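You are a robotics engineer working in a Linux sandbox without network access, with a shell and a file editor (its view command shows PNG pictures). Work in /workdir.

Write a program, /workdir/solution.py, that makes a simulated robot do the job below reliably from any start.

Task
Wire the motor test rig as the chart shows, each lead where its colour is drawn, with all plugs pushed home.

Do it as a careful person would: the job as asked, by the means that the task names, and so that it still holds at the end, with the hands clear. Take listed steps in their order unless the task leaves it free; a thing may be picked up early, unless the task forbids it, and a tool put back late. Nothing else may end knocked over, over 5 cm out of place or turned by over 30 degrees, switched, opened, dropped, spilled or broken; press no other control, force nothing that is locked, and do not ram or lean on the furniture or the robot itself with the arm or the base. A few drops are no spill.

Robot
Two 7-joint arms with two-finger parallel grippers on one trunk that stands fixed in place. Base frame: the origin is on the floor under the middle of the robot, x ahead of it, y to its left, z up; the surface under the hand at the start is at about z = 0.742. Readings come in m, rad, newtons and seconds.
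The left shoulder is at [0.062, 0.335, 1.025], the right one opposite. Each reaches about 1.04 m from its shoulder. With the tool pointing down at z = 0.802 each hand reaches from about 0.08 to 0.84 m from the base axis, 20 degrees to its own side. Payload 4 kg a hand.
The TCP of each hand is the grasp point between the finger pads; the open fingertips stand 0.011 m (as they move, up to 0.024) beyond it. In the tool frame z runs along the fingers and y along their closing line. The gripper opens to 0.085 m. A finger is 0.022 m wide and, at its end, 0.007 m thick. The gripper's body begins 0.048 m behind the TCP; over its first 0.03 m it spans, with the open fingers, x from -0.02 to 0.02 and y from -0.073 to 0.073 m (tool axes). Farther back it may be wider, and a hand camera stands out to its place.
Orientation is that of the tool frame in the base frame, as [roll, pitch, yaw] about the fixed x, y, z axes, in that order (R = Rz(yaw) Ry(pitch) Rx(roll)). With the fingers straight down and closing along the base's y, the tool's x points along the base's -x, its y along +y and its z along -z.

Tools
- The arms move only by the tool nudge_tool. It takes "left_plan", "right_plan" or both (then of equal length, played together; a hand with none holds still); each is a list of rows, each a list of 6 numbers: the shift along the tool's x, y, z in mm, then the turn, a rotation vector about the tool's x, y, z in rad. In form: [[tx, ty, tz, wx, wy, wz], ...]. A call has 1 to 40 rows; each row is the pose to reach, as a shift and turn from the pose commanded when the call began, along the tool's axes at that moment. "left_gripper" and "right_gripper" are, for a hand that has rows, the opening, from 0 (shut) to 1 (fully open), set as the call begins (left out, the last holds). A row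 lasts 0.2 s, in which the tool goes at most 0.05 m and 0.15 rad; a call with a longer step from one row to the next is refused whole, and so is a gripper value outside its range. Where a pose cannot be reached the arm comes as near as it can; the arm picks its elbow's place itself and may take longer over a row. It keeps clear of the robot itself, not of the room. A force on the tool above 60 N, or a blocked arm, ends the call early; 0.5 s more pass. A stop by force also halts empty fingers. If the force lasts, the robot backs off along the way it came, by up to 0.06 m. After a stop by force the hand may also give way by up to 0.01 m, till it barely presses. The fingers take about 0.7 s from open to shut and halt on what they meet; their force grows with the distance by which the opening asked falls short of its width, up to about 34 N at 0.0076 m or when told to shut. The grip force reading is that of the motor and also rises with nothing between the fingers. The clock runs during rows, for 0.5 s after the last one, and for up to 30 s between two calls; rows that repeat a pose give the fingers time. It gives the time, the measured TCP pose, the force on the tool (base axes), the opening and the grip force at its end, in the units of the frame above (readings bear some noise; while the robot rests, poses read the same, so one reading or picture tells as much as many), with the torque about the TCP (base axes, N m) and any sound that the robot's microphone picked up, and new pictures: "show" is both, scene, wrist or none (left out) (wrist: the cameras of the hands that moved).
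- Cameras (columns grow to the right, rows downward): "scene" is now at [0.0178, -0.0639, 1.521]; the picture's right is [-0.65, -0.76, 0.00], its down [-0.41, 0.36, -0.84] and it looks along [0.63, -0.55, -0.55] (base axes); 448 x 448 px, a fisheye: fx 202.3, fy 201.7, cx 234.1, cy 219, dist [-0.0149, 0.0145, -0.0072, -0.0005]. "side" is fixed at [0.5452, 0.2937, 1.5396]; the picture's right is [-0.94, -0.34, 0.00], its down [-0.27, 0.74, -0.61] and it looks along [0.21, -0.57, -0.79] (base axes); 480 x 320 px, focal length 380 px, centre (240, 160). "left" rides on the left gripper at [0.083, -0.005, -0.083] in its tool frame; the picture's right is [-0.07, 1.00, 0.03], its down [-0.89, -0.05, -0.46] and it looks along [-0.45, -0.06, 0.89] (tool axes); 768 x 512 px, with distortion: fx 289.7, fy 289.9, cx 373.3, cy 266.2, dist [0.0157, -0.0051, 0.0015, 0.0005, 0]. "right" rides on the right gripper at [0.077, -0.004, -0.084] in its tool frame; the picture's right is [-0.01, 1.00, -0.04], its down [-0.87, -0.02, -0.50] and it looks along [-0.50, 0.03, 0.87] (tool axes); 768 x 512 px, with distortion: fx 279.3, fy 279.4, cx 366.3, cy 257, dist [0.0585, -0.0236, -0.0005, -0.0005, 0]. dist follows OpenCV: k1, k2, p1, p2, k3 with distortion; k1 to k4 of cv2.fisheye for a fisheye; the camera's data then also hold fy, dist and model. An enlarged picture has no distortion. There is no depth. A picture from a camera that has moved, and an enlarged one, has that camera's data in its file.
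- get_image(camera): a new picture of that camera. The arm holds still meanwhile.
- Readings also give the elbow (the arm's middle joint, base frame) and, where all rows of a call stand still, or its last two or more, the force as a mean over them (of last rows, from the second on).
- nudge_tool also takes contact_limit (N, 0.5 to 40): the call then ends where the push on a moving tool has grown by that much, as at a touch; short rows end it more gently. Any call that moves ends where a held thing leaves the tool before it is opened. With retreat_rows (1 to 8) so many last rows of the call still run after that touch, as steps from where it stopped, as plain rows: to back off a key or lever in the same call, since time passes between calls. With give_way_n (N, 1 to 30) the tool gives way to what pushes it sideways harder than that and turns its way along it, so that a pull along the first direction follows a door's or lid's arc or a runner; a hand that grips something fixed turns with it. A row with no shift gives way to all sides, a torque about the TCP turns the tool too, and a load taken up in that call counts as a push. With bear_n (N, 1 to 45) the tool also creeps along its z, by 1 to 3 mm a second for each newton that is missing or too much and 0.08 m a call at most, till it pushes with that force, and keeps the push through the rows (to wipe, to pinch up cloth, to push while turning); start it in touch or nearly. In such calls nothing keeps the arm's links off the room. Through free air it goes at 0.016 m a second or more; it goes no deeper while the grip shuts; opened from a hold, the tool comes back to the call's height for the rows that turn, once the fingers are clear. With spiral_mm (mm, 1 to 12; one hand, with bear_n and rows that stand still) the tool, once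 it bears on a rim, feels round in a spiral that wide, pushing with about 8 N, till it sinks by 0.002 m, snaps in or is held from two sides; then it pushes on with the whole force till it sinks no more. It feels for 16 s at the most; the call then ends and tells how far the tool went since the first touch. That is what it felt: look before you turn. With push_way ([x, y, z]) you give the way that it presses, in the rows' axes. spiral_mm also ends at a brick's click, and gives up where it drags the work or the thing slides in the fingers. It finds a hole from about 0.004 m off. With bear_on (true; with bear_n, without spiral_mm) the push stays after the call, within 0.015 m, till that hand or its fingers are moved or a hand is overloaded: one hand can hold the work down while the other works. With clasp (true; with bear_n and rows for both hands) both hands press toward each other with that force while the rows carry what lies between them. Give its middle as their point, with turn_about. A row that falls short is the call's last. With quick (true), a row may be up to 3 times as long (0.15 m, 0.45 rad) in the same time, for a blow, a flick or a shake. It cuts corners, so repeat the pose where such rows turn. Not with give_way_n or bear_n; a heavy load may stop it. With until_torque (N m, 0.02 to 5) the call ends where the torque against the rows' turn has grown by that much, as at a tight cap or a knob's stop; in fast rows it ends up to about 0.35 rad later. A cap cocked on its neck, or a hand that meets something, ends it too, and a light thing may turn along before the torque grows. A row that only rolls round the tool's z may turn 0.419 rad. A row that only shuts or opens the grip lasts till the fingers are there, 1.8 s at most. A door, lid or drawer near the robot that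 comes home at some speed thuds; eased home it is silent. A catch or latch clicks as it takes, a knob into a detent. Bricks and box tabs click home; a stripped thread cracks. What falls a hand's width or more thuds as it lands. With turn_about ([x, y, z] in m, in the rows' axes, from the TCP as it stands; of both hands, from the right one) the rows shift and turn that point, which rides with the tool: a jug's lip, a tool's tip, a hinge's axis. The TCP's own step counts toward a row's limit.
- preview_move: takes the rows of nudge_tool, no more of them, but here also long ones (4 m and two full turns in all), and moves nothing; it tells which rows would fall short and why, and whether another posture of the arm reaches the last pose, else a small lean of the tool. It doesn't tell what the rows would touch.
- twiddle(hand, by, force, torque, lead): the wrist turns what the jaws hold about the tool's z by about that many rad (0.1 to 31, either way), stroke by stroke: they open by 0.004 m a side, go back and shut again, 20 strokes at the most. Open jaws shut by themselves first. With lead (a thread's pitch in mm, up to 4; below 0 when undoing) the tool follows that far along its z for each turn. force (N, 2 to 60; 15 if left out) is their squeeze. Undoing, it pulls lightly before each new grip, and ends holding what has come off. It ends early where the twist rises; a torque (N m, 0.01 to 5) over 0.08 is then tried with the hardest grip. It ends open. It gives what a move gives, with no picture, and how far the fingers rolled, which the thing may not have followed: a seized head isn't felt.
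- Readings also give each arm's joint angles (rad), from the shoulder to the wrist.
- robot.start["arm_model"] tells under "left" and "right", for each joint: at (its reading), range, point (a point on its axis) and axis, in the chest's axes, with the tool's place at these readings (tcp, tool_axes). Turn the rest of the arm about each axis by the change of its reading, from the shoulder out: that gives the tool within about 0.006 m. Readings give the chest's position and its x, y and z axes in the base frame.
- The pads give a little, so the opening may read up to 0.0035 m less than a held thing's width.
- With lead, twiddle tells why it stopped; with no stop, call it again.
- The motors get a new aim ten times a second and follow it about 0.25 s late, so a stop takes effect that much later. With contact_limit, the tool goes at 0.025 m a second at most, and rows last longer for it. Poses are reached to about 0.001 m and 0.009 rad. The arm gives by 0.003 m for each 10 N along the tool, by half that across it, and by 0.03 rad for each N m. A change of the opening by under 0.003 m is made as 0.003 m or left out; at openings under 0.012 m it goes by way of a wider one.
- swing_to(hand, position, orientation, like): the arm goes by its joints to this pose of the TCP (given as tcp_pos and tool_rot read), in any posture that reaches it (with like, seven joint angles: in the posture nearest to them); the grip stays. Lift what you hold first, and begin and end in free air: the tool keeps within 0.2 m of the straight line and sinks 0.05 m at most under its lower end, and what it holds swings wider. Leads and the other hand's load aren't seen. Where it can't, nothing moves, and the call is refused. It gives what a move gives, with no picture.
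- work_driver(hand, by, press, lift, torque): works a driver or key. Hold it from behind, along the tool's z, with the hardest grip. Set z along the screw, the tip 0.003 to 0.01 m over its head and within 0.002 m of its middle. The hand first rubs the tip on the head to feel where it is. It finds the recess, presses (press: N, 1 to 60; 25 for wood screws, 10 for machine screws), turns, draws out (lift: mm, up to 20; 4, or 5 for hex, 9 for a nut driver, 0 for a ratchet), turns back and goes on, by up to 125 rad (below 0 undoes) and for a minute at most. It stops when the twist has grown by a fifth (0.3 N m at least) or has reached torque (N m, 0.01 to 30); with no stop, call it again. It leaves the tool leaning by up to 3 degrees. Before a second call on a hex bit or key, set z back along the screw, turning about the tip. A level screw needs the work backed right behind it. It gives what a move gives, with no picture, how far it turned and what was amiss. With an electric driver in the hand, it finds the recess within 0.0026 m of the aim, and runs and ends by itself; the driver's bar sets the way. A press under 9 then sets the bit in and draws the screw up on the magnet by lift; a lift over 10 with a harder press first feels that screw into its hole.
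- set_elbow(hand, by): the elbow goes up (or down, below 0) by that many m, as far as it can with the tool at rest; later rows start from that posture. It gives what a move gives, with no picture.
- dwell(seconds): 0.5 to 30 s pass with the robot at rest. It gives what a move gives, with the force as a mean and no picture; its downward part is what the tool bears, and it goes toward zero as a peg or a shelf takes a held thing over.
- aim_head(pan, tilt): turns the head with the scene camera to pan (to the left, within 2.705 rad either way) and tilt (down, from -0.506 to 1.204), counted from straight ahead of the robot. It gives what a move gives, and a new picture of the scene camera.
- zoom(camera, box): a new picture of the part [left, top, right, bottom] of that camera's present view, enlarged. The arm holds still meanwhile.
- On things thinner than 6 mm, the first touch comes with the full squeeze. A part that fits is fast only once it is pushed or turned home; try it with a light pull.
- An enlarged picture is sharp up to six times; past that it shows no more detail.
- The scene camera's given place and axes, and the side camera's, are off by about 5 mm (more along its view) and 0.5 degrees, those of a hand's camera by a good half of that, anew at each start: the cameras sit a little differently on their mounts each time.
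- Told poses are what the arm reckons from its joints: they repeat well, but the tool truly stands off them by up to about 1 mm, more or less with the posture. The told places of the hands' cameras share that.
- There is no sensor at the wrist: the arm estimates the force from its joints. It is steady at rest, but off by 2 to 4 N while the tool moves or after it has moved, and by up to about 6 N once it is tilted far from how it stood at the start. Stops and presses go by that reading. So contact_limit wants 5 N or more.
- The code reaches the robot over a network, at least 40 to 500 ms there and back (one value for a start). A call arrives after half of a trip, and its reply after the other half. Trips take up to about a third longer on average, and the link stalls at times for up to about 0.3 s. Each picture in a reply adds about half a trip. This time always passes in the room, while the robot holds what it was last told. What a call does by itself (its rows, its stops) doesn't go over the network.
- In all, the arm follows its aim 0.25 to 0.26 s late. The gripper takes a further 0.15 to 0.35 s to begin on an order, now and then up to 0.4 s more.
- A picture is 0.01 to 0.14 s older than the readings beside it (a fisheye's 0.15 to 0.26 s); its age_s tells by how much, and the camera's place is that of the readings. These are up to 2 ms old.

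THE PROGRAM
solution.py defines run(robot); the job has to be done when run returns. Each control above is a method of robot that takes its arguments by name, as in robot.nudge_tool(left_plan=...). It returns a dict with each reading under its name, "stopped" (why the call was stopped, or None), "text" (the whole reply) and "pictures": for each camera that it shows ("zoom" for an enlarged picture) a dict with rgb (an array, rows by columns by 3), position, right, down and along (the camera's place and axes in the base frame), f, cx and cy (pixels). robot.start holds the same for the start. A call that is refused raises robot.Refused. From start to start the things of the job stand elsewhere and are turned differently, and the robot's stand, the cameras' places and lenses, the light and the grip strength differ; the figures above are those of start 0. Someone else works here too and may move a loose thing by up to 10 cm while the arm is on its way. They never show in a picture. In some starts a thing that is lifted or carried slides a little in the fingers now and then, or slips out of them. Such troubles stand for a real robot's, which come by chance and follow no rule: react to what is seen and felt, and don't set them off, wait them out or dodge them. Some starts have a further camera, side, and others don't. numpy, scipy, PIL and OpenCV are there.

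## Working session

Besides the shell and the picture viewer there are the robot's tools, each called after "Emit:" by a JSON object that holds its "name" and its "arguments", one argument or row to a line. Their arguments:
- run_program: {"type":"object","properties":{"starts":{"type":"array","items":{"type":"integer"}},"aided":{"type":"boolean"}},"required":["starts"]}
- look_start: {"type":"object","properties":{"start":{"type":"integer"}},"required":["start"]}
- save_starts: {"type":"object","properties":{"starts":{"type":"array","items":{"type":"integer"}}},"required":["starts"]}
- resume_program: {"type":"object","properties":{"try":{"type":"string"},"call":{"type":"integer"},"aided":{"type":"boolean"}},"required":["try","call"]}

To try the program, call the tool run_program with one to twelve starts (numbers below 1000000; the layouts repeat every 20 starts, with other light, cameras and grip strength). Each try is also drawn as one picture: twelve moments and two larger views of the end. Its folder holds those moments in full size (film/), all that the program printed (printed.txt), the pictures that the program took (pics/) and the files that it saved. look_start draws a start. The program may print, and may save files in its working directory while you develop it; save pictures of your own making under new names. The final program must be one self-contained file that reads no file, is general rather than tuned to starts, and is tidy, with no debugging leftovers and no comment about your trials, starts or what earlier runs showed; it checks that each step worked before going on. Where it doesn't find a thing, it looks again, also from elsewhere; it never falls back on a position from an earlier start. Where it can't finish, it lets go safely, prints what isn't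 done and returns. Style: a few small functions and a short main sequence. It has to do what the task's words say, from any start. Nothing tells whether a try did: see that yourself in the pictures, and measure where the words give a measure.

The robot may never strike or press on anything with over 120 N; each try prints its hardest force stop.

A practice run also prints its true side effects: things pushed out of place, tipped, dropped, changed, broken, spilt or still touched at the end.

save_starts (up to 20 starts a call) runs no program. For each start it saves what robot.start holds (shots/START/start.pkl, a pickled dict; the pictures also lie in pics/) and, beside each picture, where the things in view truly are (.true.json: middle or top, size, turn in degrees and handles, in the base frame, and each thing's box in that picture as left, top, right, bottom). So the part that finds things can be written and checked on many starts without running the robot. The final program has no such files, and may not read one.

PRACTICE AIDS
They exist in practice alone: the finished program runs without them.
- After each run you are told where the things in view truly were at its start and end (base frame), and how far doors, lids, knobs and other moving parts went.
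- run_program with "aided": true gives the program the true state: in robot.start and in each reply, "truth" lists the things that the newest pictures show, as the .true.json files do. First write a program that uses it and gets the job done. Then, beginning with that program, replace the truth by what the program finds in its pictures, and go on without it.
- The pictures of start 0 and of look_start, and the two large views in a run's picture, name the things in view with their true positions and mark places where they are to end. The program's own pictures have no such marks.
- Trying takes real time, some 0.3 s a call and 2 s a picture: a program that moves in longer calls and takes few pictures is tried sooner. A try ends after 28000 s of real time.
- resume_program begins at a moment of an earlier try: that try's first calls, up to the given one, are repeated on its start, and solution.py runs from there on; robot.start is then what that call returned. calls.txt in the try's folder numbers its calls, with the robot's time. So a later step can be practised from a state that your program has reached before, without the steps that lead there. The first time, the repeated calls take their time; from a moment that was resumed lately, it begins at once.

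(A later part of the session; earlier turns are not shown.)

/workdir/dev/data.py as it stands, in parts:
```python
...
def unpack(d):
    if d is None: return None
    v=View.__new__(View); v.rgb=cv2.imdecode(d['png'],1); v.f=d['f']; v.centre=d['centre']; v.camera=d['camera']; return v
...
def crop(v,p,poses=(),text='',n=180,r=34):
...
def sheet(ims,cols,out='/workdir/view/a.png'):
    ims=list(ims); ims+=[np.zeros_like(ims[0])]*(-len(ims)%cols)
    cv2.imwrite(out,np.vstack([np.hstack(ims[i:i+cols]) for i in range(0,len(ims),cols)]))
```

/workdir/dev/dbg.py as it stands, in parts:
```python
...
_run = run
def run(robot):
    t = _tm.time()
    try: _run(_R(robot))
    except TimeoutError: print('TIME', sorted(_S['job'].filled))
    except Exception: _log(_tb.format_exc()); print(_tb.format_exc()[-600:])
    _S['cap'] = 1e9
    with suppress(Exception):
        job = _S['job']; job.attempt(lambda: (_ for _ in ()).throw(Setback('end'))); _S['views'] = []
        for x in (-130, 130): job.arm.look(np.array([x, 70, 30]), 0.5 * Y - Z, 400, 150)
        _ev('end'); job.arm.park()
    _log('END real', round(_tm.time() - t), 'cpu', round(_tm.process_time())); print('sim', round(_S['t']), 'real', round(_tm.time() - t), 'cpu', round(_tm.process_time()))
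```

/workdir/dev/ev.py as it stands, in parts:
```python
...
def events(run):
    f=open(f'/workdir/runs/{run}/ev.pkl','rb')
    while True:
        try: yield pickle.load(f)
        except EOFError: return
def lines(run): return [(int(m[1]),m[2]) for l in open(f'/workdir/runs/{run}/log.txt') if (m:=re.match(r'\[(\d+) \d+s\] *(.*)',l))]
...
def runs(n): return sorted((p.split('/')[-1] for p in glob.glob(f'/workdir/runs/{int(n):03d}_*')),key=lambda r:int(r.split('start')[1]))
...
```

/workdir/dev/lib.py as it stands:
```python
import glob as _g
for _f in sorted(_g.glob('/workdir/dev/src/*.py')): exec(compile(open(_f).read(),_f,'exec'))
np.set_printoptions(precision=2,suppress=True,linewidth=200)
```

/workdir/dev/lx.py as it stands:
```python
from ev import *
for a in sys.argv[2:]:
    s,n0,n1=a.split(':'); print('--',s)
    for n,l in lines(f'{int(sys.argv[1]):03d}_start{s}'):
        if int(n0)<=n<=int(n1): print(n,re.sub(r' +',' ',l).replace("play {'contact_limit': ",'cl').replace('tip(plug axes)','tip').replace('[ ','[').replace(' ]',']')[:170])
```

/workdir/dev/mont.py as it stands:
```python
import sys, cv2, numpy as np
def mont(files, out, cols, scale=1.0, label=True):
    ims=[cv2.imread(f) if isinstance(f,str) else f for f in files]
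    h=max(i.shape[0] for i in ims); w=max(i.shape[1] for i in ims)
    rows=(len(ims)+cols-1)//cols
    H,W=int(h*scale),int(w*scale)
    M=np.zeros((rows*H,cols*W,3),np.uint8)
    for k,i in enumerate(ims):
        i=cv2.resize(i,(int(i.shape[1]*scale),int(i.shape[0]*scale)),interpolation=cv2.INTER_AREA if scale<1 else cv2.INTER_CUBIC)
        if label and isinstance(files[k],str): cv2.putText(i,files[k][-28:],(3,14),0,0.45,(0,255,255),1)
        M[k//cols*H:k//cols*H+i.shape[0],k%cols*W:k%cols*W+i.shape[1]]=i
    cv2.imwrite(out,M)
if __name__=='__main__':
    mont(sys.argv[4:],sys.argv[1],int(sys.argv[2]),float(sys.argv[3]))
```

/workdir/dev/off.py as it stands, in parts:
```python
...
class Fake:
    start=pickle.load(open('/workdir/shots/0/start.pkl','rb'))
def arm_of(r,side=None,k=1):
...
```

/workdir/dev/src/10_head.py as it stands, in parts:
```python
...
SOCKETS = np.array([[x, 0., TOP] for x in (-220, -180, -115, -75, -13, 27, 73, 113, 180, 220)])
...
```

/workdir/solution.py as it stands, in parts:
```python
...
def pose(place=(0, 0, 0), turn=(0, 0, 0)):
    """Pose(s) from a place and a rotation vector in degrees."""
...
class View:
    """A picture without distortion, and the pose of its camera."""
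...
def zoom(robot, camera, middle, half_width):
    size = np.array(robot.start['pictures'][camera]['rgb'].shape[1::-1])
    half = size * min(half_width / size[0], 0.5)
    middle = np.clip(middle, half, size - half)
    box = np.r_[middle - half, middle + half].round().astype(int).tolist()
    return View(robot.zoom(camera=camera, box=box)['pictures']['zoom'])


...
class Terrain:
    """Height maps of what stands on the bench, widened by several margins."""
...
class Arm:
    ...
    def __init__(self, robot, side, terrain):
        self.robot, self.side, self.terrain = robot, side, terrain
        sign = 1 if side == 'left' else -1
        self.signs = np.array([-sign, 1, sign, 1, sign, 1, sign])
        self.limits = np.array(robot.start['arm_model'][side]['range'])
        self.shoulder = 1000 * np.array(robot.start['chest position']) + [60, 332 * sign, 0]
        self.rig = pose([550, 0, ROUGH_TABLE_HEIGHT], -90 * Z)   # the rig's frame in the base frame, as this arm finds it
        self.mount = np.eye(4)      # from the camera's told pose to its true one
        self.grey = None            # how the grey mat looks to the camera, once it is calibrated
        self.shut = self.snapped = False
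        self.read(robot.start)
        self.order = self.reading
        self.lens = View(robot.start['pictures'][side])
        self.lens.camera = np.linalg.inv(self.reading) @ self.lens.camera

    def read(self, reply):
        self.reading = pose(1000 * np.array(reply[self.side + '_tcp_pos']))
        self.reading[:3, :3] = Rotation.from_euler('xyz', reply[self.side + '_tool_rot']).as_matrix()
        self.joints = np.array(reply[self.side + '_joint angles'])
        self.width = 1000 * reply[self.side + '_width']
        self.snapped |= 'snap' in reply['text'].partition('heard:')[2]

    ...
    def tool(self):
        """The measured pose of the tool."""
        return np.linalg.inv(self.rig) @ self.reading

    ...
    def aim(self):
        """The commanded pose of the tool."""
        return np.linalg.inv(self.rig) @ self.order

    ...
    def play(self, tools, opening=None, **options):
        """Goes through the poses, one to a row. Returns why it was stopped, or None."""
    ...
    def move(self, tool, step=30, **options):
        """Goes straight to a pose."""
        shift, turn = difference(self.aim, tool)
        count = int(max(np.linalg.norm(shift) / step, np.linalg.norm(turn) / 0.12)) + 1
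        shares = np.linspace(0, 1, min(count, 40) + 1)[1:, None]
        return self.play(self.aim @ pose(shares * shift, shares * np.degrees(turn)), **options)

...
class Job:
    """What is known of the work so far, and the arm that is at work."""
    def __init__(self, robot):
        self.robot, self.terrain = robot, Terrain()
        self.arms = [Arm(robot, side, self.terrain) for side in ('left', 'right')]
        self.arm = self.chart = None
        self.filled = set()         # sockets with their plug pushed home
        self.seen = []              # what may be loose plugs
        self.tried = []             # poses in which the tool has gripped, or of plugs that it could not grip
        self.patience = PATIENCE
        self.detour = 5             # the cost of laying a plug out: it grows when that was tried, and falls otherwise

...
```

```bash
cd /workdir/dev; export OMP_NUM_THREADS=1; cat data.py | head -60; cat > t41.py <<'EOF'
# for given sockets: socket picture before, last in-hand picture, end picture
from ev import *
T=[]
for a in sys.argv[2:]:
    s,k=a.split(':'); k=int(k); cur=None
    for e in events(f'{int(sys.argv[1]):03d}_start{s}'):
        if e['kind']=='plan': cur=e['socket']
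        if e['kind']=='socket' and e['socket']==k: so=e
        if e['kind']=='hand' and cur==k: h=e
        if e['kind']=='end': en=e
    p=SOCKETS[k]+15*Z
    T.append(crop(unpack(so['views'][0]),SOCKETS[k],[],a,230,45))
    v=unpack(h['views'][0]); v.camera=h['tool']@v.camera
    T.append(crop(v,SOCKETS[k]+22*Z,[],str(h['n']),230,55))
    T.append(crop(unpack(en['views'][int(p[0]>0)]),p,[],a,230,45))
sheet(T,6)
EOF
python3 t41.py 15 101:5 105:8 105:9 107:0 107:9 112:3 113:8 119:3
```

```text
from lib import *
import pickle,glob
from mont import mont
def unpack(d):
    if d is None: return None
    v=View.__new__(View); v.rgb=cv2.imdecode(d['png'],1); v.f=d['f']; v.centre=d['centre']; v.camera=d['camera']; return v
def bgr(i): return np.ascontiguousarray(i[...,::-1])
def datasets(pat='0[01][09]_*'):
    for f in sorted(glob.glob(f'/workdir/runs/{pat}/data.pkl')):
        D=pickle.load(open(f,'rb')); D['name']=f.split('/')[-2].split('start')[1]; yield D
def mosaic(views,step=1.5):
    G=grid(-460,440,-40,340,6,step); im=np.zeros(G.shape,np.uint8); best=np.full(G.shape[:2],1e9)
    for v in views:
        if v is None: continue
        d=np.where(v.shows(G),np.linalg.norm(v.pixels(G)-np.array(v.rgb.shape[1::-1])/2,axis=-1),1e9); m=d<best; im[m]=v.colours(G)[m]; best=np.minimum(best,d)
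    return im
EDGES=[(np.array(a)*[6,6,15],np.array(b)*[6,6,15]) for a in product((-1,1),repeat=3) for b in product((-1,1),repeat=3) if a<b and sum(i!=j for i,j in zip(a,b))==1]+[(15*Z,33*Z),(6*X+8*Z,16*X+8*Z)]
def crop(v,p,poses=(),text='',n=180,r=34):
    c=v.pixels(p); h=v.f*r/np.linalg.norm(v.camera[:3,3]-p); k=n/2/h
    M=np.array([[k,0,n/2-c[0]*k],[0,k,n/2-c[1]*k]])
    im=bgr(cv2.warpAffine(v.rgb,M,(n,n),flags=cv2.INTER_LINEAR))
    im=(255*(im/255)**0.7).astype(np.uint8)
    for P,col in zip(poses,((0,255,0),(255,0,255),(255,255,0))):
        for a,b in EDGES:
            q=(v.pixels(carry(P,np.array([a,b])))-c)*k+n/2
            cv2.line(im,tuple((q[0]*16).astype(int)),tuple((q[1]*16).astype(int)),col,1,cv2.LINE_AA,4)
    cv2.putText(im,text,(2,12),0,0.42,(0,0,0),3); cv2.putText(im,text,(2,12),0,0.42,(255,255,255),1)
    return im
def sheet(ims,cols,out='/workdir/view/a.png'):
    ims=list(ims); ims+=[np.zeros_like(ims[0])]*(-len(ims)%cols)
    cv2.imwrite(out,np.vstack([np.hstack(ims[i:i+cols]) for i in range(0,len(ims),cols)]))
```

View /workdir/view/a.png

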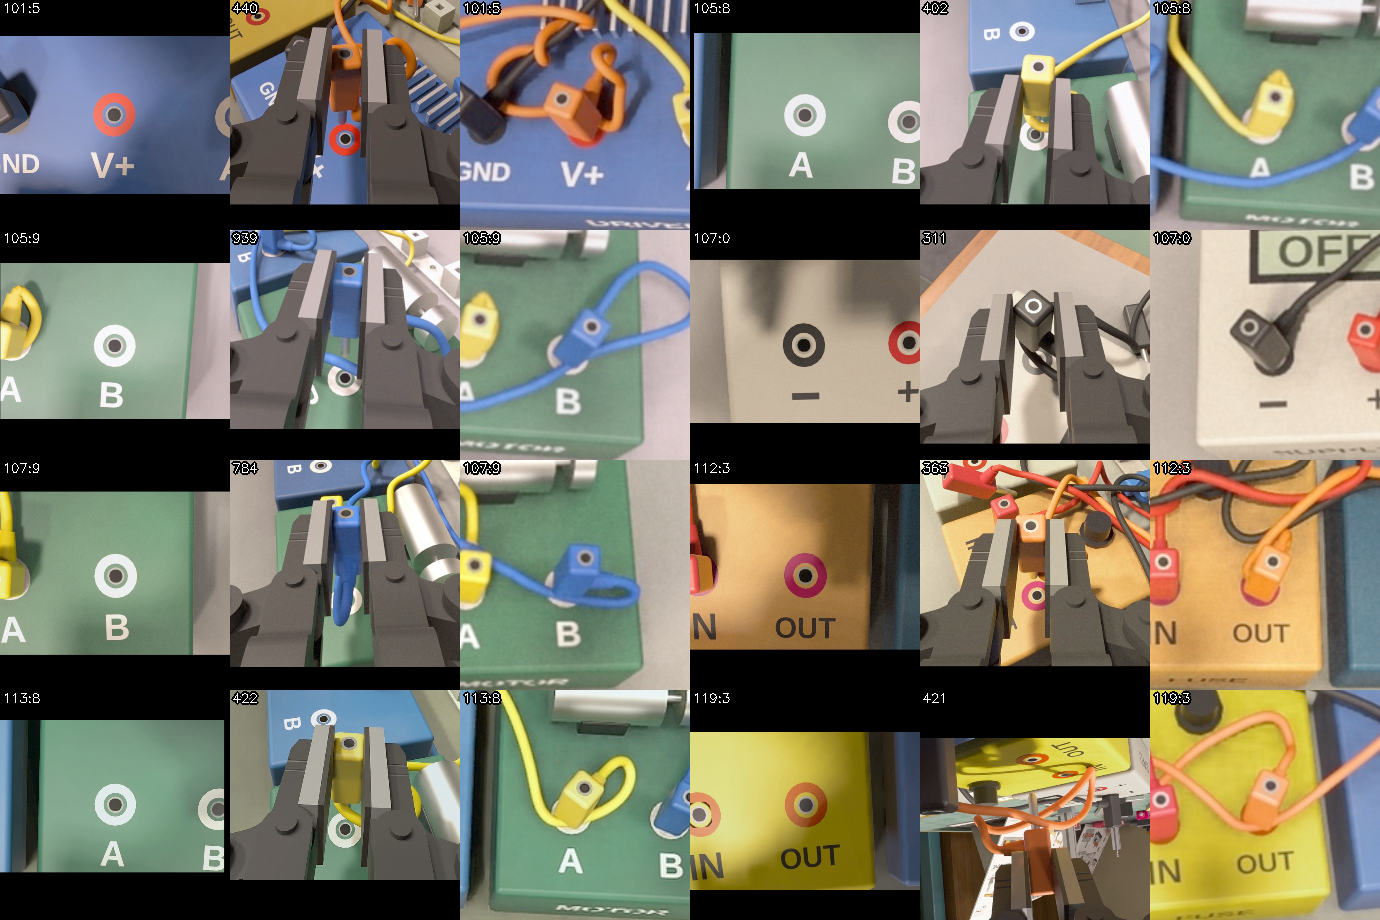

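```bash
cd /workdir/dev; cat ../runs/015_start112/printed.txt | head -20; grep -n -B4 "PRESS 3" ../runs/015_start112/log.txt | cut -c1-220; grep -n -B6 "PRESS 0" ../runs/015_start107/log.txt | cut -c1-220 | tail -16;  grep -n -B2 "PRESS [48]" ../runs/015_start101/log.txt | cut -c1-220 | tail -8
```

```text
All plugs are home.
sim 2154 real 3311 cpu 192
106-[372 866s]   swing [1. 0.] [-0.3  0.2 -0.7 -0.   0.5  0.2 -0.3] 
107-[376 874s]   play {'contact_limit': 8} TOUCH  at [-75.4   1.   98.1] d [-0.4  1.  17.3] F [ 2.6  0.5 -1.3] w 0.0
108-[377 877s]    heard: snap
109-[377 877s]   play {'bear_n': 25}   at [-76.3   0.9  94.9] d [-1.3  1.  -3.2] F [ 1.9 -4.7 25.3] w 0.0
110:[377 877s]  PRESS 3 0 h 1.1 True
--
245-[800 1834s]  PRESS 1 None h -13.5 True
246-[804 1840s]   play {'contact_limit': 8} TOUCH  at [-115.1    0.6   93.7] d [-0.1  0.6 12.9] F [-0.5 -0.  -0.1] w 0.0
247-[804 1840s]  PRESS 2 0 h -0.1 True
248-[808 1846s]   play {'contact_limit': 8} TOUCH  at [-75.4   0.1  95.9] d [-0.4  0.1 15.1] F [1.1 0.8 1.3] w 0.0
249:[808 1846s]  PRESS 3 0 h 2.1 True
--
290-[932 2075s]  PRESS 1 0 h 0.2 True
291-[936 2081s]   play {'contact_limit': 8} TOUCH  at [-114.5   -0.4   93.9] d [ 0.5 -0.4 13.1] F [ 1.  -0.4  0. ] w 0.0
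292-[936 2081s]  PRESS 2 0 h 0.1 True
293-[940 2087s]   play {'contact_limit': 8} TOUCH  at [-74.8  -1.   96.4] d [ 0.2 -1.  15.6] F [1.1 0.2 1.4] w 0.0
294:[940 2087s]  PRESS 3 0 h 2.6 True
--
98-[314 720s]   play {'bear_n': 16, 'spiral_mm': 3} SANK  at [-201.4   15.7   77.2] d [  2.7   2.6 -10.5] F [-2.5 -0.5 -1.5] w 12.1
99-[323 735s]   play {'contact_limit': 8} TOUCH  at [-220.3    1.1  100.5] d [-0.3  1.1 19.7] F [-0.6 -1.6  0.6] w 0.0
100-[324 738s]   play {'bear_n': 25}   at [-221.3    1.9   98.5] d [-1.6  1.8 -2. ] F [ 2.9 -4.8 25.8] w 0.0
101-[326 740s]   play {'contact_limit': 8} TOUCH  at [-221.     1.1   98.6] d [-1.   1.1 17.8] F [1.1 1.  0.7] w 0.0
102-[327 743s]    heard: snap
103-[327 743s]   play {'bear_n': 36}   at [-225.     2.9   95.2] d [-5.   3.2 -3.4] F [ 1.5 -7.5 36.6] w 0.0
104:[327 743s]  PRESS 0 0 h 1.1 True
--
276-[868 1882s]  PRESS 7 0 h -0.3 True
277-[870 1886s]   swing [14.  0.] [ 0.1  0.   0.3  0.  -0.2  0.   0.1] 
278-[873 1891s]   play {'contact_limit': 8} TOUCH  at [-220.6   -0.1  100.2] d [-0.6 -0.1 19.4] F [-0.5 -2.4 -0.5] w 0.0
279-[874 1894s]   play {'bear_n': 25}   at [-221.7    0.5   99.1] d [-1.7  1.5 -1.1] F [ 3.  -6.3 24.7] w 0.0
280-[876 1896s]   play {'contact_limit': 8} TOUCH  at [-220.9    0.3   98.8] d [-0.9  0.3 18. ] F [-0.5 -2.4 -1.3] w 0.0
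281-[877 1899s]   play {'bear_n': 36}   at [-222.6    1.3   98.5] d [-2.8  2.4 -0.3] F [  4.8 -11.   36.6] w 0.0
282:[877 1899s]  PRESS 0 0 h 4.6 True
--
336-[1083 2148s]  PRESS 3 0 h 0.1 True
337-[1087 2153s]   play {'contact_limit': 8} TOUCH  at [-12.9   0.   95.4] d [ 0.1  0.  14.6] F [0.1 0.9 3.4] w 0.0
338:[1087 2153s]  PRESS 4 0 h 1.6 True
--
344-[1099 2169s]  PRESS 7 0 h 0.0 True
345-[1103 2175s]   play {'contact_limit': 8} TOUCH  at [179.4   0.9  94.7] d [-0.6  0.9 13.9] F [ 1.  -1.9  2.1] w 0.0
346:[1103 2175s]  PRESS 8 0 h 0.9 True
```

```bash
cd /workdir/dev; head -5 ../runs/015_start102/calls.txt | cut -c1-250; grep -i -n "stop" ../runs/015_start102/calls.txt | head -3 | cut -c1-250; grep -v "TOUCH\|bear_n\|swing\|heard" ../runs/015_start102/log.txt | grep -i "play\|SETB" | cut -c1-200; for s in 101 104 105 107 110 112 113 116 117 118 119; do grep -H "play" ../runs/015_start$s/log.txt | grep -v "TOUCH\|bear_n\|left the tool" | cut -c17-220; done | head -40
```

```text
1 2.5 s nudge_tool
2 5.1 s nudge_tool
3 7.8 s nudge_tool
4 10.3 s nudge_tool
5 12.8 s nudge_tool
[586 1266s] SETBACK end < _run_module_as_main _run_code <module> run attempt <lambda>
t101/log.txt:[312 659s]   play {}  OUT at [ 46.1 -81.6 245.7] d [ -9.4 -11.6 -17.4] F [ 2.9  0.7 -0.4] w 21.6
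t101/log.txt:[314 660s]   play {}  OUT at [ 45.5 -81.4 245.6] d [-14.8 -12.  -36.2] F [ 3.7 -0.2 -0.8] w 21.6
t101/log.txt:[316 660s]   play {}  OUT at [ 44.7 -79.9 245.9] d [-15.3 -10.7 -35.8] F [ 3.9 -0.5 -0.7] w 21.6
t101/log.txt:[318 661s]   play {}  OUT at [ 43.9 -79.9 246.5] d [-15.6 -11.5 -35.4] F [ 2.3 -0.7 -1.1] w 21.6
t101/log.txt:[320 662s]   play {}  OUT at [ 44.1 -79.  246.4] d [-14.9 -10.8 -35.8] F [ 2.3 -0.6 -0.7] w 21.6
t101/log.txt:[322 663s]   play {}  OUT at [ 43.2 -78.8 248. ] d [-15.9 -11.1 -34.1] F [ 2.5  0.2 -0.9] w 21.6
t101/log.txt:[324 664s]   play {}  OUT at [ 42.4 -77.5 247.9] d [-16.3 -10.  -35.2] F [ 2.  -0.2 -0.1] w 21.6
t101/log.txt:[1046 2078s]   play {'contact_limit': 14}  OUT at [-90.2 135.8 127. ] d [ 1.4 68.4 -4.9] F [ 0.1 -0.4  0.4] w 12.0
t101/log.txt:[1048 2087s]   play {'contact_limit': 14}  OUT at [-92.5  50.6 144.1] d [  0.2  77.5 -47.4] F [-0.2 -0.2  0.2] w 12.0
t104/log.txt:[29 55s]   play {}  OUT at [-177.1    6.4  184.6] d [-23.7   2.    0.2] F [-0.4 -1.4  0.5] w 85.1
t104/log.txt:[191 429s]   play {}  OUT at [-229.9   58.9  153.8] d [-39.2  29.1   0.6] F [-0.6  0.2  1.1] w 40.3
t104/log.txt:[1001 2145s]   play {'contact_limit': 14}  OUT at [ 93.2  90.1 129.7] d [-3.7 55.7 -2.7] F [ 0.2  1.  -2. ] w 12.5
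t104/log.txt:[1265 2656s]   play {}  OUT at [-295.8 -200.2  123. ] d [ 61.7 -52.  -39.3] F [ 0.3 -0.5 -1.8] w 0.0
t104/log.txt:[1267 2657s]   play {}  OUT at [-296.3 -199.5  123.2] d [ 65.6 -55.3 -41.9] F [ 0.6  0.3 -1.5] w 0.0
t104/log.txt:[1269 2659s]   play {}  OUT at [-297.6 -198.3  124.6] d [ 64.6 -54.5 -40.6] F [ 0.4  0.6 -2.6] w 0.0
t104/log.txt:[1271 2660s]   play {}  OUT at [-299.3 -196.2  126.9] d [ 63.5 -52.9 -39. ] F [ 0.3  0.1 -2.1] w 0.0
t104/log.txt:[1273 2661s]   play {}  OUT at [-302.8 -191.7  131.1] d [ 60.8 -49.5 -36. ] F [ 0.4 -0.5 -2.4] w 0.0
t104/log.txt:[1275 2662s]   play {}  OUT at [-307.  -187.3  135.2] d [ 58.5 -47.3 -34. ] F [-0.3 -0.2 -1.8] w 0.0
t104/log.txt:[1277 2664s]   play {}  OUT at [-311.4 -182.2  139.5] d [ 58.7 -46.6 -33.3] F [ 0.2  0.2 -1.7] w 0.0
t104/log.txt:[1279 2665s]   play {}  OUT at [-320.4 -174.7  145.7] d [ 51.8 -41.6 -29.1] F [ 0.8  0.1 -3.2] w 0.0
t104/log.txt:[1327 2764s]   play {}  OUT at [-257.7   67.1  167.9] d [-157.2   84.2    5.6] F [ 0.8  0.3 -0.9] w 0.0
t105/log.txt:[764 1754s]   play {'contact_limit': 14}  OUT at [145.8 -86.5 244.1] d [  8.8 -32.   53. ] F [ 0.6 -2.5  1. ] w 11.9
t105/log.txt:[766 1755s]   play {'contact_limit': 14}  OUT at [145.2 -84.5 242.7] d [  9.4 -34.9  58.3] F [ 0.9 -1.   0.9] w 11.9
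t105/log.txt:[768 1756s]   play {'contact_limit': 14}  OUT at [144.5 -83.  240.4] d [  9.1 -34.3  56.7] F [ 1.4 -1.4  1.9] w 11.9
t105/log.txt:[770 1758s]   play {'contact_limit': 14}  OUT at [143.4 -80.7 238.5] d [  8.3 -32.7  55.9] F [ 2.1 -2.1  1.4] w 11.9
t105/log.txt:[772 1759s]   play {'contact_limit': 14}  OUT at [142.8 -79.  237.3] d [  8.2 -32.1  55.6] F [ 2.1 -2.1  2.5] w 11.9
t105/log.txt:[774 1760s]   play {'contact_limit': 14}  OUT at [143.2 -77.2 235.9] d [  8.9 -31.1  54.7] F [ 1.7 -2.3  2.1] w 11.9
t107/log.txt:[265 608s]   play {'contact_limit': 14}  OUT at [-195.5   -0.8  132.8] d [ 0.4  2.5 -1.4] F [-1.4 -2.5 -3.2] w 12.1
t107/log.txt:[267 610s]   play {'contact_limit': 14}  OUT at [-196.3   -2.9  134.3] d [-0.5  0.4  0.1] F [-1.5 -2.4 -2.5] w 12.1
t107/log.txt:[269 613s]   play {'contact_limit': 14}  OUT at [-196.4   -2.9  134.2] d [-0.6  0.4  0. ] F [-1.2 -2.3 -2.3] w 12.1
t107/log.txt:[271 614s]   play {'contact_limit': 14}  OUT at [-196.4   -4.   133.9] d [-0.6 -0.7 -0.3] F [-1.4 -1.7 -3.1] w 12.1
t107/log.txt:[273 617s]   play {'contact_limit': 14}  OUT at [-196.7   -4.7  133.7] d [-0.9 -1.5 -0.5] F [-1.5 -1.  -3.5] w 12.1
t107/log.txt:[275 619s]   play {'contact_limit': 14}  OUT at [-196.4   -4.7  133.8] d [-0.6 -1.4 -0.4] F [-3.3 -1.9 -3.3] w 12.1
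t110/log.txt:[256 638s]   play {}  OUT at [ 18.5  -0.7 151.7] d [ 4.3  0.7 -2.9] F [-2.5 -1.   0.7] w 37.6
t116/log.txt:[413 932s]   play {}  OUT at [-101.7  -66.1  131.4] d [-12.   37.4  -8.6] F [-1.3  0.2 -0.3] w 37.1
t118/log.txt:[224 476s]   play {'contact_limit': 8} the force on the tool passed its limit at 60 N (the readings are from after the   at [-220.8    1.    93.9] d [-0.8  1.  13.1] F [0.2 2.2 1.7] w 0.0
```

```bash
cd /workdir/dev; cat > t42.py <<'EOF'
# big swings
from ev import *
from collections import Counter
C=Counter()
for r in runs(sys.argv[1]):
    T={int(l.split()[0]):(float(l.split()[1]),l.split()[3]) for l in open(f'/workdir/runs/{r}/calls.txt')}
    o=[]
    for n,l in lines(r):
        if l.startswith('swing'):
            a,b=re.findall(r'\[([^\]]*)\]',l)[:2]; b=np.float64(b.split()); a=np.float64(a.split())
            C[min(int(abs(b).max()/0.3),6), a.max()>4]+=1
            if abs(b).max()>1.6: o.append(f"{n}:{int(a[0])},{int(a[1])},j{abs(b).argmax()}={abs(b).max():.1f}{'H'*('hold' in l)}")
    print(r[9:],' '.join(o), '| long', [(n,round(T[n][0]-T[n-1][0],1)) for n in T if T[n][1]=='swing_to' and T[n][0]-T[n-1][0]>4])
print(sorted(C.items()))
EOF
OMP_NUM_THREADS=1 python3 t42.py 15; grep -c . ../runs/015_start102/calls.txt; awk '{print $4}' ../runs/015_start102/calls.txt | sort | uniq -c; grep swing ../runs/015_start102/log.txt | cut -c1-100 | head -40
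```

```text
101 205:1,0,j6=1.8H 699:4,1,j2=1.9 905:1,0,j4=1.7 | long [(90, 9.1), (478, 6.5), (691, 6.1), (1028, 4.2), (1107, 4.3)]
102 138:1,0,j4=1.7 | long [(27, 4.9), (91, 5.1), (138, 5.2), (147, 7.7), (590, 4.4), (592, 4.2)]
104 191:49,7,j6=1.7 837:3,0,j2=1.8 1269:94,27,j2=1.7 1273:86,21,j2=1.7 1275:83,20,j2=1.7 1277:82,20,j2=1.8 1279:73,17,j2=1.9 1327:178,21,j2=2.1 | long [(30, 9.7), (141, 5.3), (837, 6.1), (986, 4.8), (1115, 5.6), (1274, 4.6), (1300, 4.1), (1319, 9.6)]
105 784:1,0,j6=1.9 1006:2,0,j2=1.9 | long [(117, 4.2), (269, 12.2), (881, 4.9), (1001, 5.9)]
107 26:1,0,j2=1.7 | long [(27, 4.9), (916, 4.4)]
110  | long [(23, 4.1), (26, 5.2)]
112 972:1,1,j2=1.8 | long [(23, 4.1), (438, 5.4), (873, 5.3), (972, 5.1)]
113 348:1,0,j6=1.7 | long [(23, 4.6), (622, 4.6)]
116 202:1,1,j2=1.7 267:1,0,j6=1.9 | long [(23, 4.6), (203, 10.4), (399, 4.2), (448, 4.6), (829, 4.1), (912, 4.5)]
117 27:0,0,j2=1.8 | long [(24, 4.1), (28, 5.6), (95, 5.9), (107, 5.1), (208, 4.6), (670, 5.4)]
118  | long [(27, 4.8), (119, 4.8), (237, 6.2), (378, 10.4), (857, 4.2)]
119 26:1,0,j2=1.7 289:1,0,j4=1.7 562:1,1,j2=2.0H | long [(27, 5.1), (221, 8.5), (227, 4.3), (461, 4.3), (735, 4.2)]
[((0, np.False_), 6), ((0, np.True_), 85), ((1, np.False_), 2), ((1, np.True_), 16), ((2, np.False_), 108), ((2, np.True_), 3), ((3, np.False_), 79), ((3, np.True_), 1), ((4, np.False_), 53), ((4, np.True_), 21), ((5, np.False_), 32), ((5, np.True_), 10), ((6, np.False_), 9), ((6, np.True_), 3)]
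594
      2 aim_head
      2 dwell
    462 nudge_tool
     25 swing_to
    103 zoom
[22 43s]   swing [1. 0.] [ 0.7  0.1  1.   0.   0.6  0.4 -0.6] 
[26 52s]   swing [0. 0.] [-1.2 -0.2 -1.5 -0.  -0.3 -0.6  0.3] 
[30 62s]   swing [1. 0.] [ 0.3  0.2  0.7  0.  -0.5 -0.   0.4] 
[58 120s]   swing [2. 0.] [ 0.3  0.1  0.7  0.  -0.6 -0.1  0.4] 
[77 176s]   swing [1. 0.] [-1.   0.2 -1.2  0.5  0.2 -0.7  0.5] 
[87 200s]   swing [1. 0.] [-0.  -0.1 -0.1  0.5  1.1 -0.1 -1.1] hold
[91 210s]   swing [2. 0.] [-0.5  0.4 -1.  -0.   1.4 -0.5 -1. ] hold
[107 244s]   swing [18.  1.] [ 0.1  0.   0.3  0.  -0.2  0.1  0.1] 
[138 313s]   swing [1. 0.] [-1.   0.2 -1.4 -0.   1.7 -1.2 -1.3] 
[147 342s]   swing [0. 1.] [ 0.9  0.3  1.4  0.6 -0.7  1.1  0.3] 
[173 401s]   swing [17.  1.] [ 0.1  0.   0.2  0.  -0.2  0.   0.1] 
[210 486s]   swing [15.  0.] [ 0.   0.   0.1  0.  -0.1 -0.   0. ] 
[221 505s]   swing [1. 0.] [ 0.3  0.1  0.6  0.  -0.6  0.2  0.5] 
[230 525s]   swing [1. 0.] [ 0.6  0.4  0.9  0.   0.5  0.9 -0.8] hold
[248 573s]   swing [15.  1.] [-0.  0. -0.  0.  0. -0.  0.] 
[266 608s]   swing [1. 0.] [ 0.2 -0.2  0.4  1.2 -1.1  0.8  1.1] hold
[275 627s]   swing [1. 1.] [ 0.5 -0.1  0.4  0.8  1.  -0.2 -1.5] 
[278 636s]   swing [1. 0.] [-0.4  0.1 -0.7 -0.   0.7 -0.1 -0.5] 
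[343 776s]   swing [15.  0.] [ 0.2  0.1  0.5  0.  -0.3 -0.2  0.2] 
[380 853s]   swing [14.  0.] [ 0.1  0.1  0.4  0.  -0.3 -0.1  0.1] 
[391 878s]   swing [1. 0.] [-0.2  0.1 -0.8 -0.   0.7  0.2 -0.2] 
[416 934s]   swing [18.  1.] [ 0.  0.  0.  0. -0. -0.  0.] 
[475 1060s]   swing [16.  1.] [ 0.1  0.   0.2  0.  -0.2  0.   0.1] 
[509 1128s]   swing [15.  0.] [-0.1  0.1 -0.2 -0.   0.2 -0.1 -0.1] 
[590 1274s]   swing [1. 0.] [-0.8 -0.3 -1.1  0.2 -0.1  0.3  0. ] 
[592 1281s]   swing [0. 0.] [-0.4 -0.7 -1.1  0.  -0.9  1.   0.9] 
```

```bash
cd /workdir/dev; python3 lx.py 15 102:95:110 102:165:175 118:205:230 104:545:575 | cut -c1-200
```

```text
-- 102
96 cl7} TOUCH at [-199.3 -1.7 85.1] d [0.5 -0.2 6.6] F [-1.2 -0.5 -1.] w 12.0
104 cl8} TOUCH at [-220.5 0.9 98.1] d [-0.5 0.9 17.3] F [-0.4 0.1 0.2] w 0.0
105 heard: snap
105 play {'bear_n': 25} at [-220.2 2. 93.6] d [-0.3 2.1 -4.5] F [2.1 -2. 24.8] w 0.0
105 PRESS 0 0 h -0.3 True
107 swing [18. 1.] [0.1 0. 0.3 0. -0.2 0.1 0.1] 
-- 102
170 cl8} TOUCH at [-11.8 1. 97.9] d [1.2 1. 17.1] F [0.1 1. -1.] w 0.0
171 heard: snap
171 play {'bear_n': 25} at [-11.7 1.5 93.6] d [-0.1 1.7 -4.3] F [1. -3.8 26.5] w 0.0
171 PRESS 4 0 h -0.2 True
173 swing [17. 1.] [0.1 0. 0.2 0. -0.2 0. 0.1] 
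-- 118
206 in hand 0.55 d [0.3 0.4 -0.3] tip [0.4 0.6 -0.5] slant -58.5 -59.4 w 11.9
208 cl7} TOUCH at [-197.2 -3.8 89.8] d [0.2 1.6 16.9] F [-2.5 0.4 1.2] w 11.9
209 play {'bear_n': 16, 'spiral_mm': 3} SANK at [-195.4 -4.4 78.8] d [1.8 -0.6 -11.] F [-1.2 1.2 1.4] w 11.9
218 cl8} TOUCH at [-220.2 0.8 100.2] d [-0.2 0.8 19.4] F [-1.4 0.5 1.2] w 0.0
219 play {'bear_n': 25} at [-221.3 2.2 98.2] d [-1.7 2.4 -2.] F [2.2 -2.3 25.7] w 0.0
221 cl8} TOUCH at [-220.4 1.4 98.1] d [-0.4 1.4 17.3] F [-0.3 0.7 0.9] w 0.0
222 play {'bear_n': 36} at [-221.4 2.5 98.2] d [-1.9 2.6 0.1] F [4.9 -7.4 36.6] w 0.0
224 heard: snap
224 cl8} the force on the tool passed its limit at 60 N (the readings are from after the at [-220.8 1. 93.9] d [-0.8 1. 13.1] F [0.2 2.2 1.7] w 0.0
224 PRESS 0 0 h 0.1 True
230 swing [1. 0.] [-0.1 0.1 -0.7 0. 0.6 -0.1 -0.1] 
-- 104
545 cl8} TOUCH at [114.1 0.1 101.3] d [1.1 0.1 20.5] F [0.3 1.9 -0.4] w 0.0
546 play {'bear_n': 25} at [114.9 0.3 97.7] d [1.8 0.8 -3.6] F [-5.7 -2.6 25.7] w 0.0
548 cl8} TOUCH at [114.4 0.1 97.4] d [1.4 0.1 16.6] F [-0.4 1.5 0.1] w 0.0
549 play {'bear_n': 36} at [115. 0.6 95.6] d [2.2 1.4 -1.8] F [-9.6 -5.1 37.] w 0.0
551 cl8} TOUCH at [115.2 1.5 95.8] d [2.2 1.5 15.] F [-1. -0.2 1.6] w 0.0
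552 play {'bear_n': 43} at [115.1 1.3 95.6] d [2.4 1.3 -0.2] F [-11.4 -5.8 44.5] w 0.0
554 cl8} TOUCH at [114.8 1.8 95.8] d [1.8 1.8 15.] F [-1.1 -0.4 2.3] w 0.0
555 play {'bear_n': 43} at [114.9 1.7 95.6] d [1.7 0.8 -0.2] F [-12.7 -6.8 43.6] w 0.0
557 cl8} TOUCH at [115.1 2.8 95.7] d [2.1 2.8 14.9] F [-0.9 -0.9 2.3] w 0.0
558 PRESS 7 1.9 h 6.4 False
558 REJECT 7
562 swing [1. 0.] [0.5 0.1 0.7 0. -0.8 -0.3 0.7] 
566 scan [113. 0. 58.] 
572 SURVEY [200. 110. 0.] blue 0.95 [124 143 7]
```

```bash
cd /workdir/dev; cat > mkres.py <<'EOF'
# builds solution.py for a resume: mkres.py RUN bodyfile ; body defines test(job)
from ev import *
import os
cal={e['side']:e for e in events(sys.argv[1]) if e['kind']=='cal'}
src=''.join(open(f).read() for f in sorted(glob.glob('/workdir/dev/src/*.py')))
src+='\n\n_CAL='+repr({s:(e['rig'].tolist(),e['mount'].tolist(),e['grey'].tolist()) for s,e in cal.items()})+'\n'+open(sys.argv[2]).read()+'''
def run(robot):
    job = Job(robot); job.chart = np.array([0, 1, 1, 2, 0, 2, 3, 4, 3, 4])
    for arm in job.arms:
        arm.rig = np.array(list(_CAL.values())[0][0])
        if arm.side in _CAL:
            arm.rig, arm.mount, arm.grey = map(np.array, _CAL[arm.side]); job.arm = arm
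    test(job)
'''
src=src.replace("self.lens = View(robot.start['pictures'][side])","self.lens = View(_START['pictures'][side])").replace("robot.start['arm_model']","_START['arm_model']").replace("robot.start['pictures'][camera]","_START['pictures'][camera]")
src=src.replace("        self.robot, self.terrain = robot, Terrain()\n","        self.robot, self.terrain = robot, Terrain()\n        _START['pictures'] = {s: robot.get_image(camera=s)['pictures'][s] for s in ('left', 'right')}\n")
am=pickle.load(open('/workdir/shots/0/start.pkl','rb'))['arm_model']
src+='_START='+repr({'arm_model':{s:{'range':np.array(am[s]['range']).tolist()} for s in ('left','right')}})+'\n'
open('/workdir/solution.py','w').write(src+open('/workdir/dev/dbg.py').read())
EOF
mkdir -p old/src015; cp src/* old/src015/
cat > b1.py <<'EOF'
def test(job):
    arm = job.arm; arm.shut = True
    def say(t): print(t, arm.tool[:3, 3], 'aim', arm.aim[:3, 3], arm.force)
    say('start')
    for f in (25, 43):
        arm.play([arm.aim] * 10, bear_n=f, push_way=(-arm.aim[2, :3]).tolist()); say('bear')
        if f == 25: print(_S['text'][:900])
        arm.play([arm.aim] * 2); say('still')
        arm.move(pose(6 * Z) @ arm.aim); say('up 6')
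        arm.move(pose(14 * Z) @ arm.aim); say('up 14')
        arm.move(pose(-50 * Z) @ arm.aim, step=3, contact_limit=8); say('touch')
        arm.play([arm.aim] * 2); say('still')
    arm.move(pose(20 * Z) @ arm.aim); say('up 20')
EOF
ls ../shots | head -3; OMP_NUM_THREADS=1 python3 mkres.py 015_start102 b1.py; cd ..; python3 -c "import solution"
```

```text
0
1
10
```

Emit:
{"name": "resume_program", "arguments": {
  "try": "015_start102",
  "call": 104
}}

```text
start 102: the program ran to its end; ended at 283 s after 23 calls; force stops 0; side effects: none; picture: runs/016_start102/film.png
truly, at the start (base frame, m): black lead middle [0.865, -0.175, 0.737]; black plug middle [0.868, -0.233, 0.737], turned -112.0 degrees; black plug middle [0.828, -0.137, 0.737], turned 91.0 degrees; red lead middle [0.778, -0.262, 0.735]; red plug middle [0.76, -0.079, 0.737], turned -84.0 degrees; red plug middle [0.778, -0.431, 0.737], turned 22.0 degrees; orange lead middle [0.687, -0.438, 0.742]; orange plug middle [0.672, -0.353, 0.741], turned -116.0 degrees; orange plug middle [0.619, -0.539, 0.738], turned 65.0 degrees; yellow lead middle [0.747, -0.567, 0.75]; yellow plug middle [0.696, -0.513, 0.737], turned -115.0 degrees; yellow plug middle [0.696, -0.61, 0.737], turned 97.0 degrees; blue lead middle [0.694, -0.392, 0.742]; blue plug middle [0.75, -0.234, 0.737], turned 110.0 degrees; blue plug middle [0.632, -0.526, 0.743], turned 144.0 degrees; knurled nut middle [0.586, 0.127, 0.738], turned -142.0 degrees
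truly, at the end (base frame, m): black lead middle [0.711, -0.153, 0.755]; black plug middle [0.783, -0.165, 0.737], turned -35.0 degrees; black plug middle [0.614, -0.126, 0.777], turned -106.0 degrees; red lead middle [0.777, -0.262, 0.735]; red plug middle [0.76, -0.079, 0.737], turned -89.0 degrees; red plug middle [0.778, -0.431, 0.737], turned 14.0 degrees; orange lead middle [0.687, -0.438, 0.742]; orange plug middle [0.672, -0.353, 0.741], turned -116.0 degrees; orange plug middle [0.619, -0.539, 0.738], turned 65.0 degrees; yellow lead middle [0.747, -0.567, 0.75]; yellow plug middle [0.696, -0.513, 0.737], turned -115.0 degrees; yellow plug middle [0.696, -0.61, 0.737], turned 97.0 degrees; blue lead middle [0.694, -0.392, 0.742]; blue plug middle [0.75, -0.234, 0.737], turned 110.0 degrees; blue plug middle [0.632, -0.526, 0.743], turned 144.0 degrees
start [-219.9    1.3   93.6] aim [-219.9    1.3   93.6] [-5.1 -4.2 25.4]
bear [-219.9    1.3   93.6] aim [-219.9    1.3   93.6] [-5.4 -4.2 25.1]
time_s: 244.8
left_tcp_pos: [0.3091, 0.6308, 1.045]
left_tool_rot: [3.14, -0.004, -0.003]
left_wrist_force: [0.8, 1.3, 0.4]
left_mean force: [0.67, 1.3, 0.43]
left_ft_torque: [-0.13, 0.17, -0.07]
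left_width: 0.0852
left_grasp_force: 0.1
left_joint angles: [-0.161, 0.271, 0.941, 1.649, -0.227, 1.337, 1.141]
left_elbow: [0.1751, 0.3569, 1.429]
right_tcp_pos: [0.6119, -0.1265, 0.8238]
right_tool_rot: [3.138, -0.007, 0.358]
right_wrist_force: [-5.4, -4.2, 25.1]
right_mean force: [-5.25, -4.14, 25.17]
right_ft_torque: [0.04, 0.2, 0.01]
right_width: 0.0
right_grasp_force: 59.6
right_joint angles: [0.613, 0.901, 0.518, 1.279, -0.456, 1.072, 0.314]
right_elbow: [0.3351, -0.1441, 1.2842]
right joints allow a turn about the tool's z of: [3.665, -3.665]
chest position: [-0.0005, 0.0001, 1.0248]
chest axes: [[1.0, 0.0, 0.0007], [0.0, 1.0, 0.0], [-0.0007, 0.0, 1.0]]
head pan, tilt: [-0.368, 0.508]
still [-219.9    1.3   93.6] aim [-219.9    1.3   93.6] [-5.4 -4.  25.1]
up 6 [-219.9    1.2   93.6] aim [-219.9    1.3   99.6] [-2.1 -2.9 15.9]
up 14 [-220.2   -1.1   97.1] aim [-219.9    1.3  113.6] [ 0.9  0.1 -1.5]
touch [-220.1   -0.3   93.9] aim [-220.1   -0.3   93.9] [ 0.4  0.  -1.1]
still [-220.1   -0.4   93.9] aim [-220.1   -0.3   93.9] [ 0.3  0.1 -1.3]
bear [-220.2    0.5   93.7] aim [-220.2    0.5   93.7] [-13.8  -4.3  42.9]
still [-220.2    0.5   93.7] aim [-220.2    0.5   93.7] [-13.5  -4.3  42.8]
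up 6 [-220.2    0.5   93.7] aim [-220.2    0.5   99.7] [-11.2  -3.3  35.1]
up 14 [-220.3    0.5   93.8] aim [-220.2    0.5  113.7] [-4.2 -1.8 13.7]
touch [-220.4    0.4   93.8] aim [-220.4    0.4   93.8] [ 1.7 -0.1  1.1]
still [-219.3   -1.    93.7] aim [-220.4    0.4   93.8] [ 0.1  0.  -0.7]
up 20 [-220.    -0.7  113.8] aim [-220.4    0.4  113.8] [ 0.4 -0.7 -1.3]
sim 283 real 41 cpu 1
```

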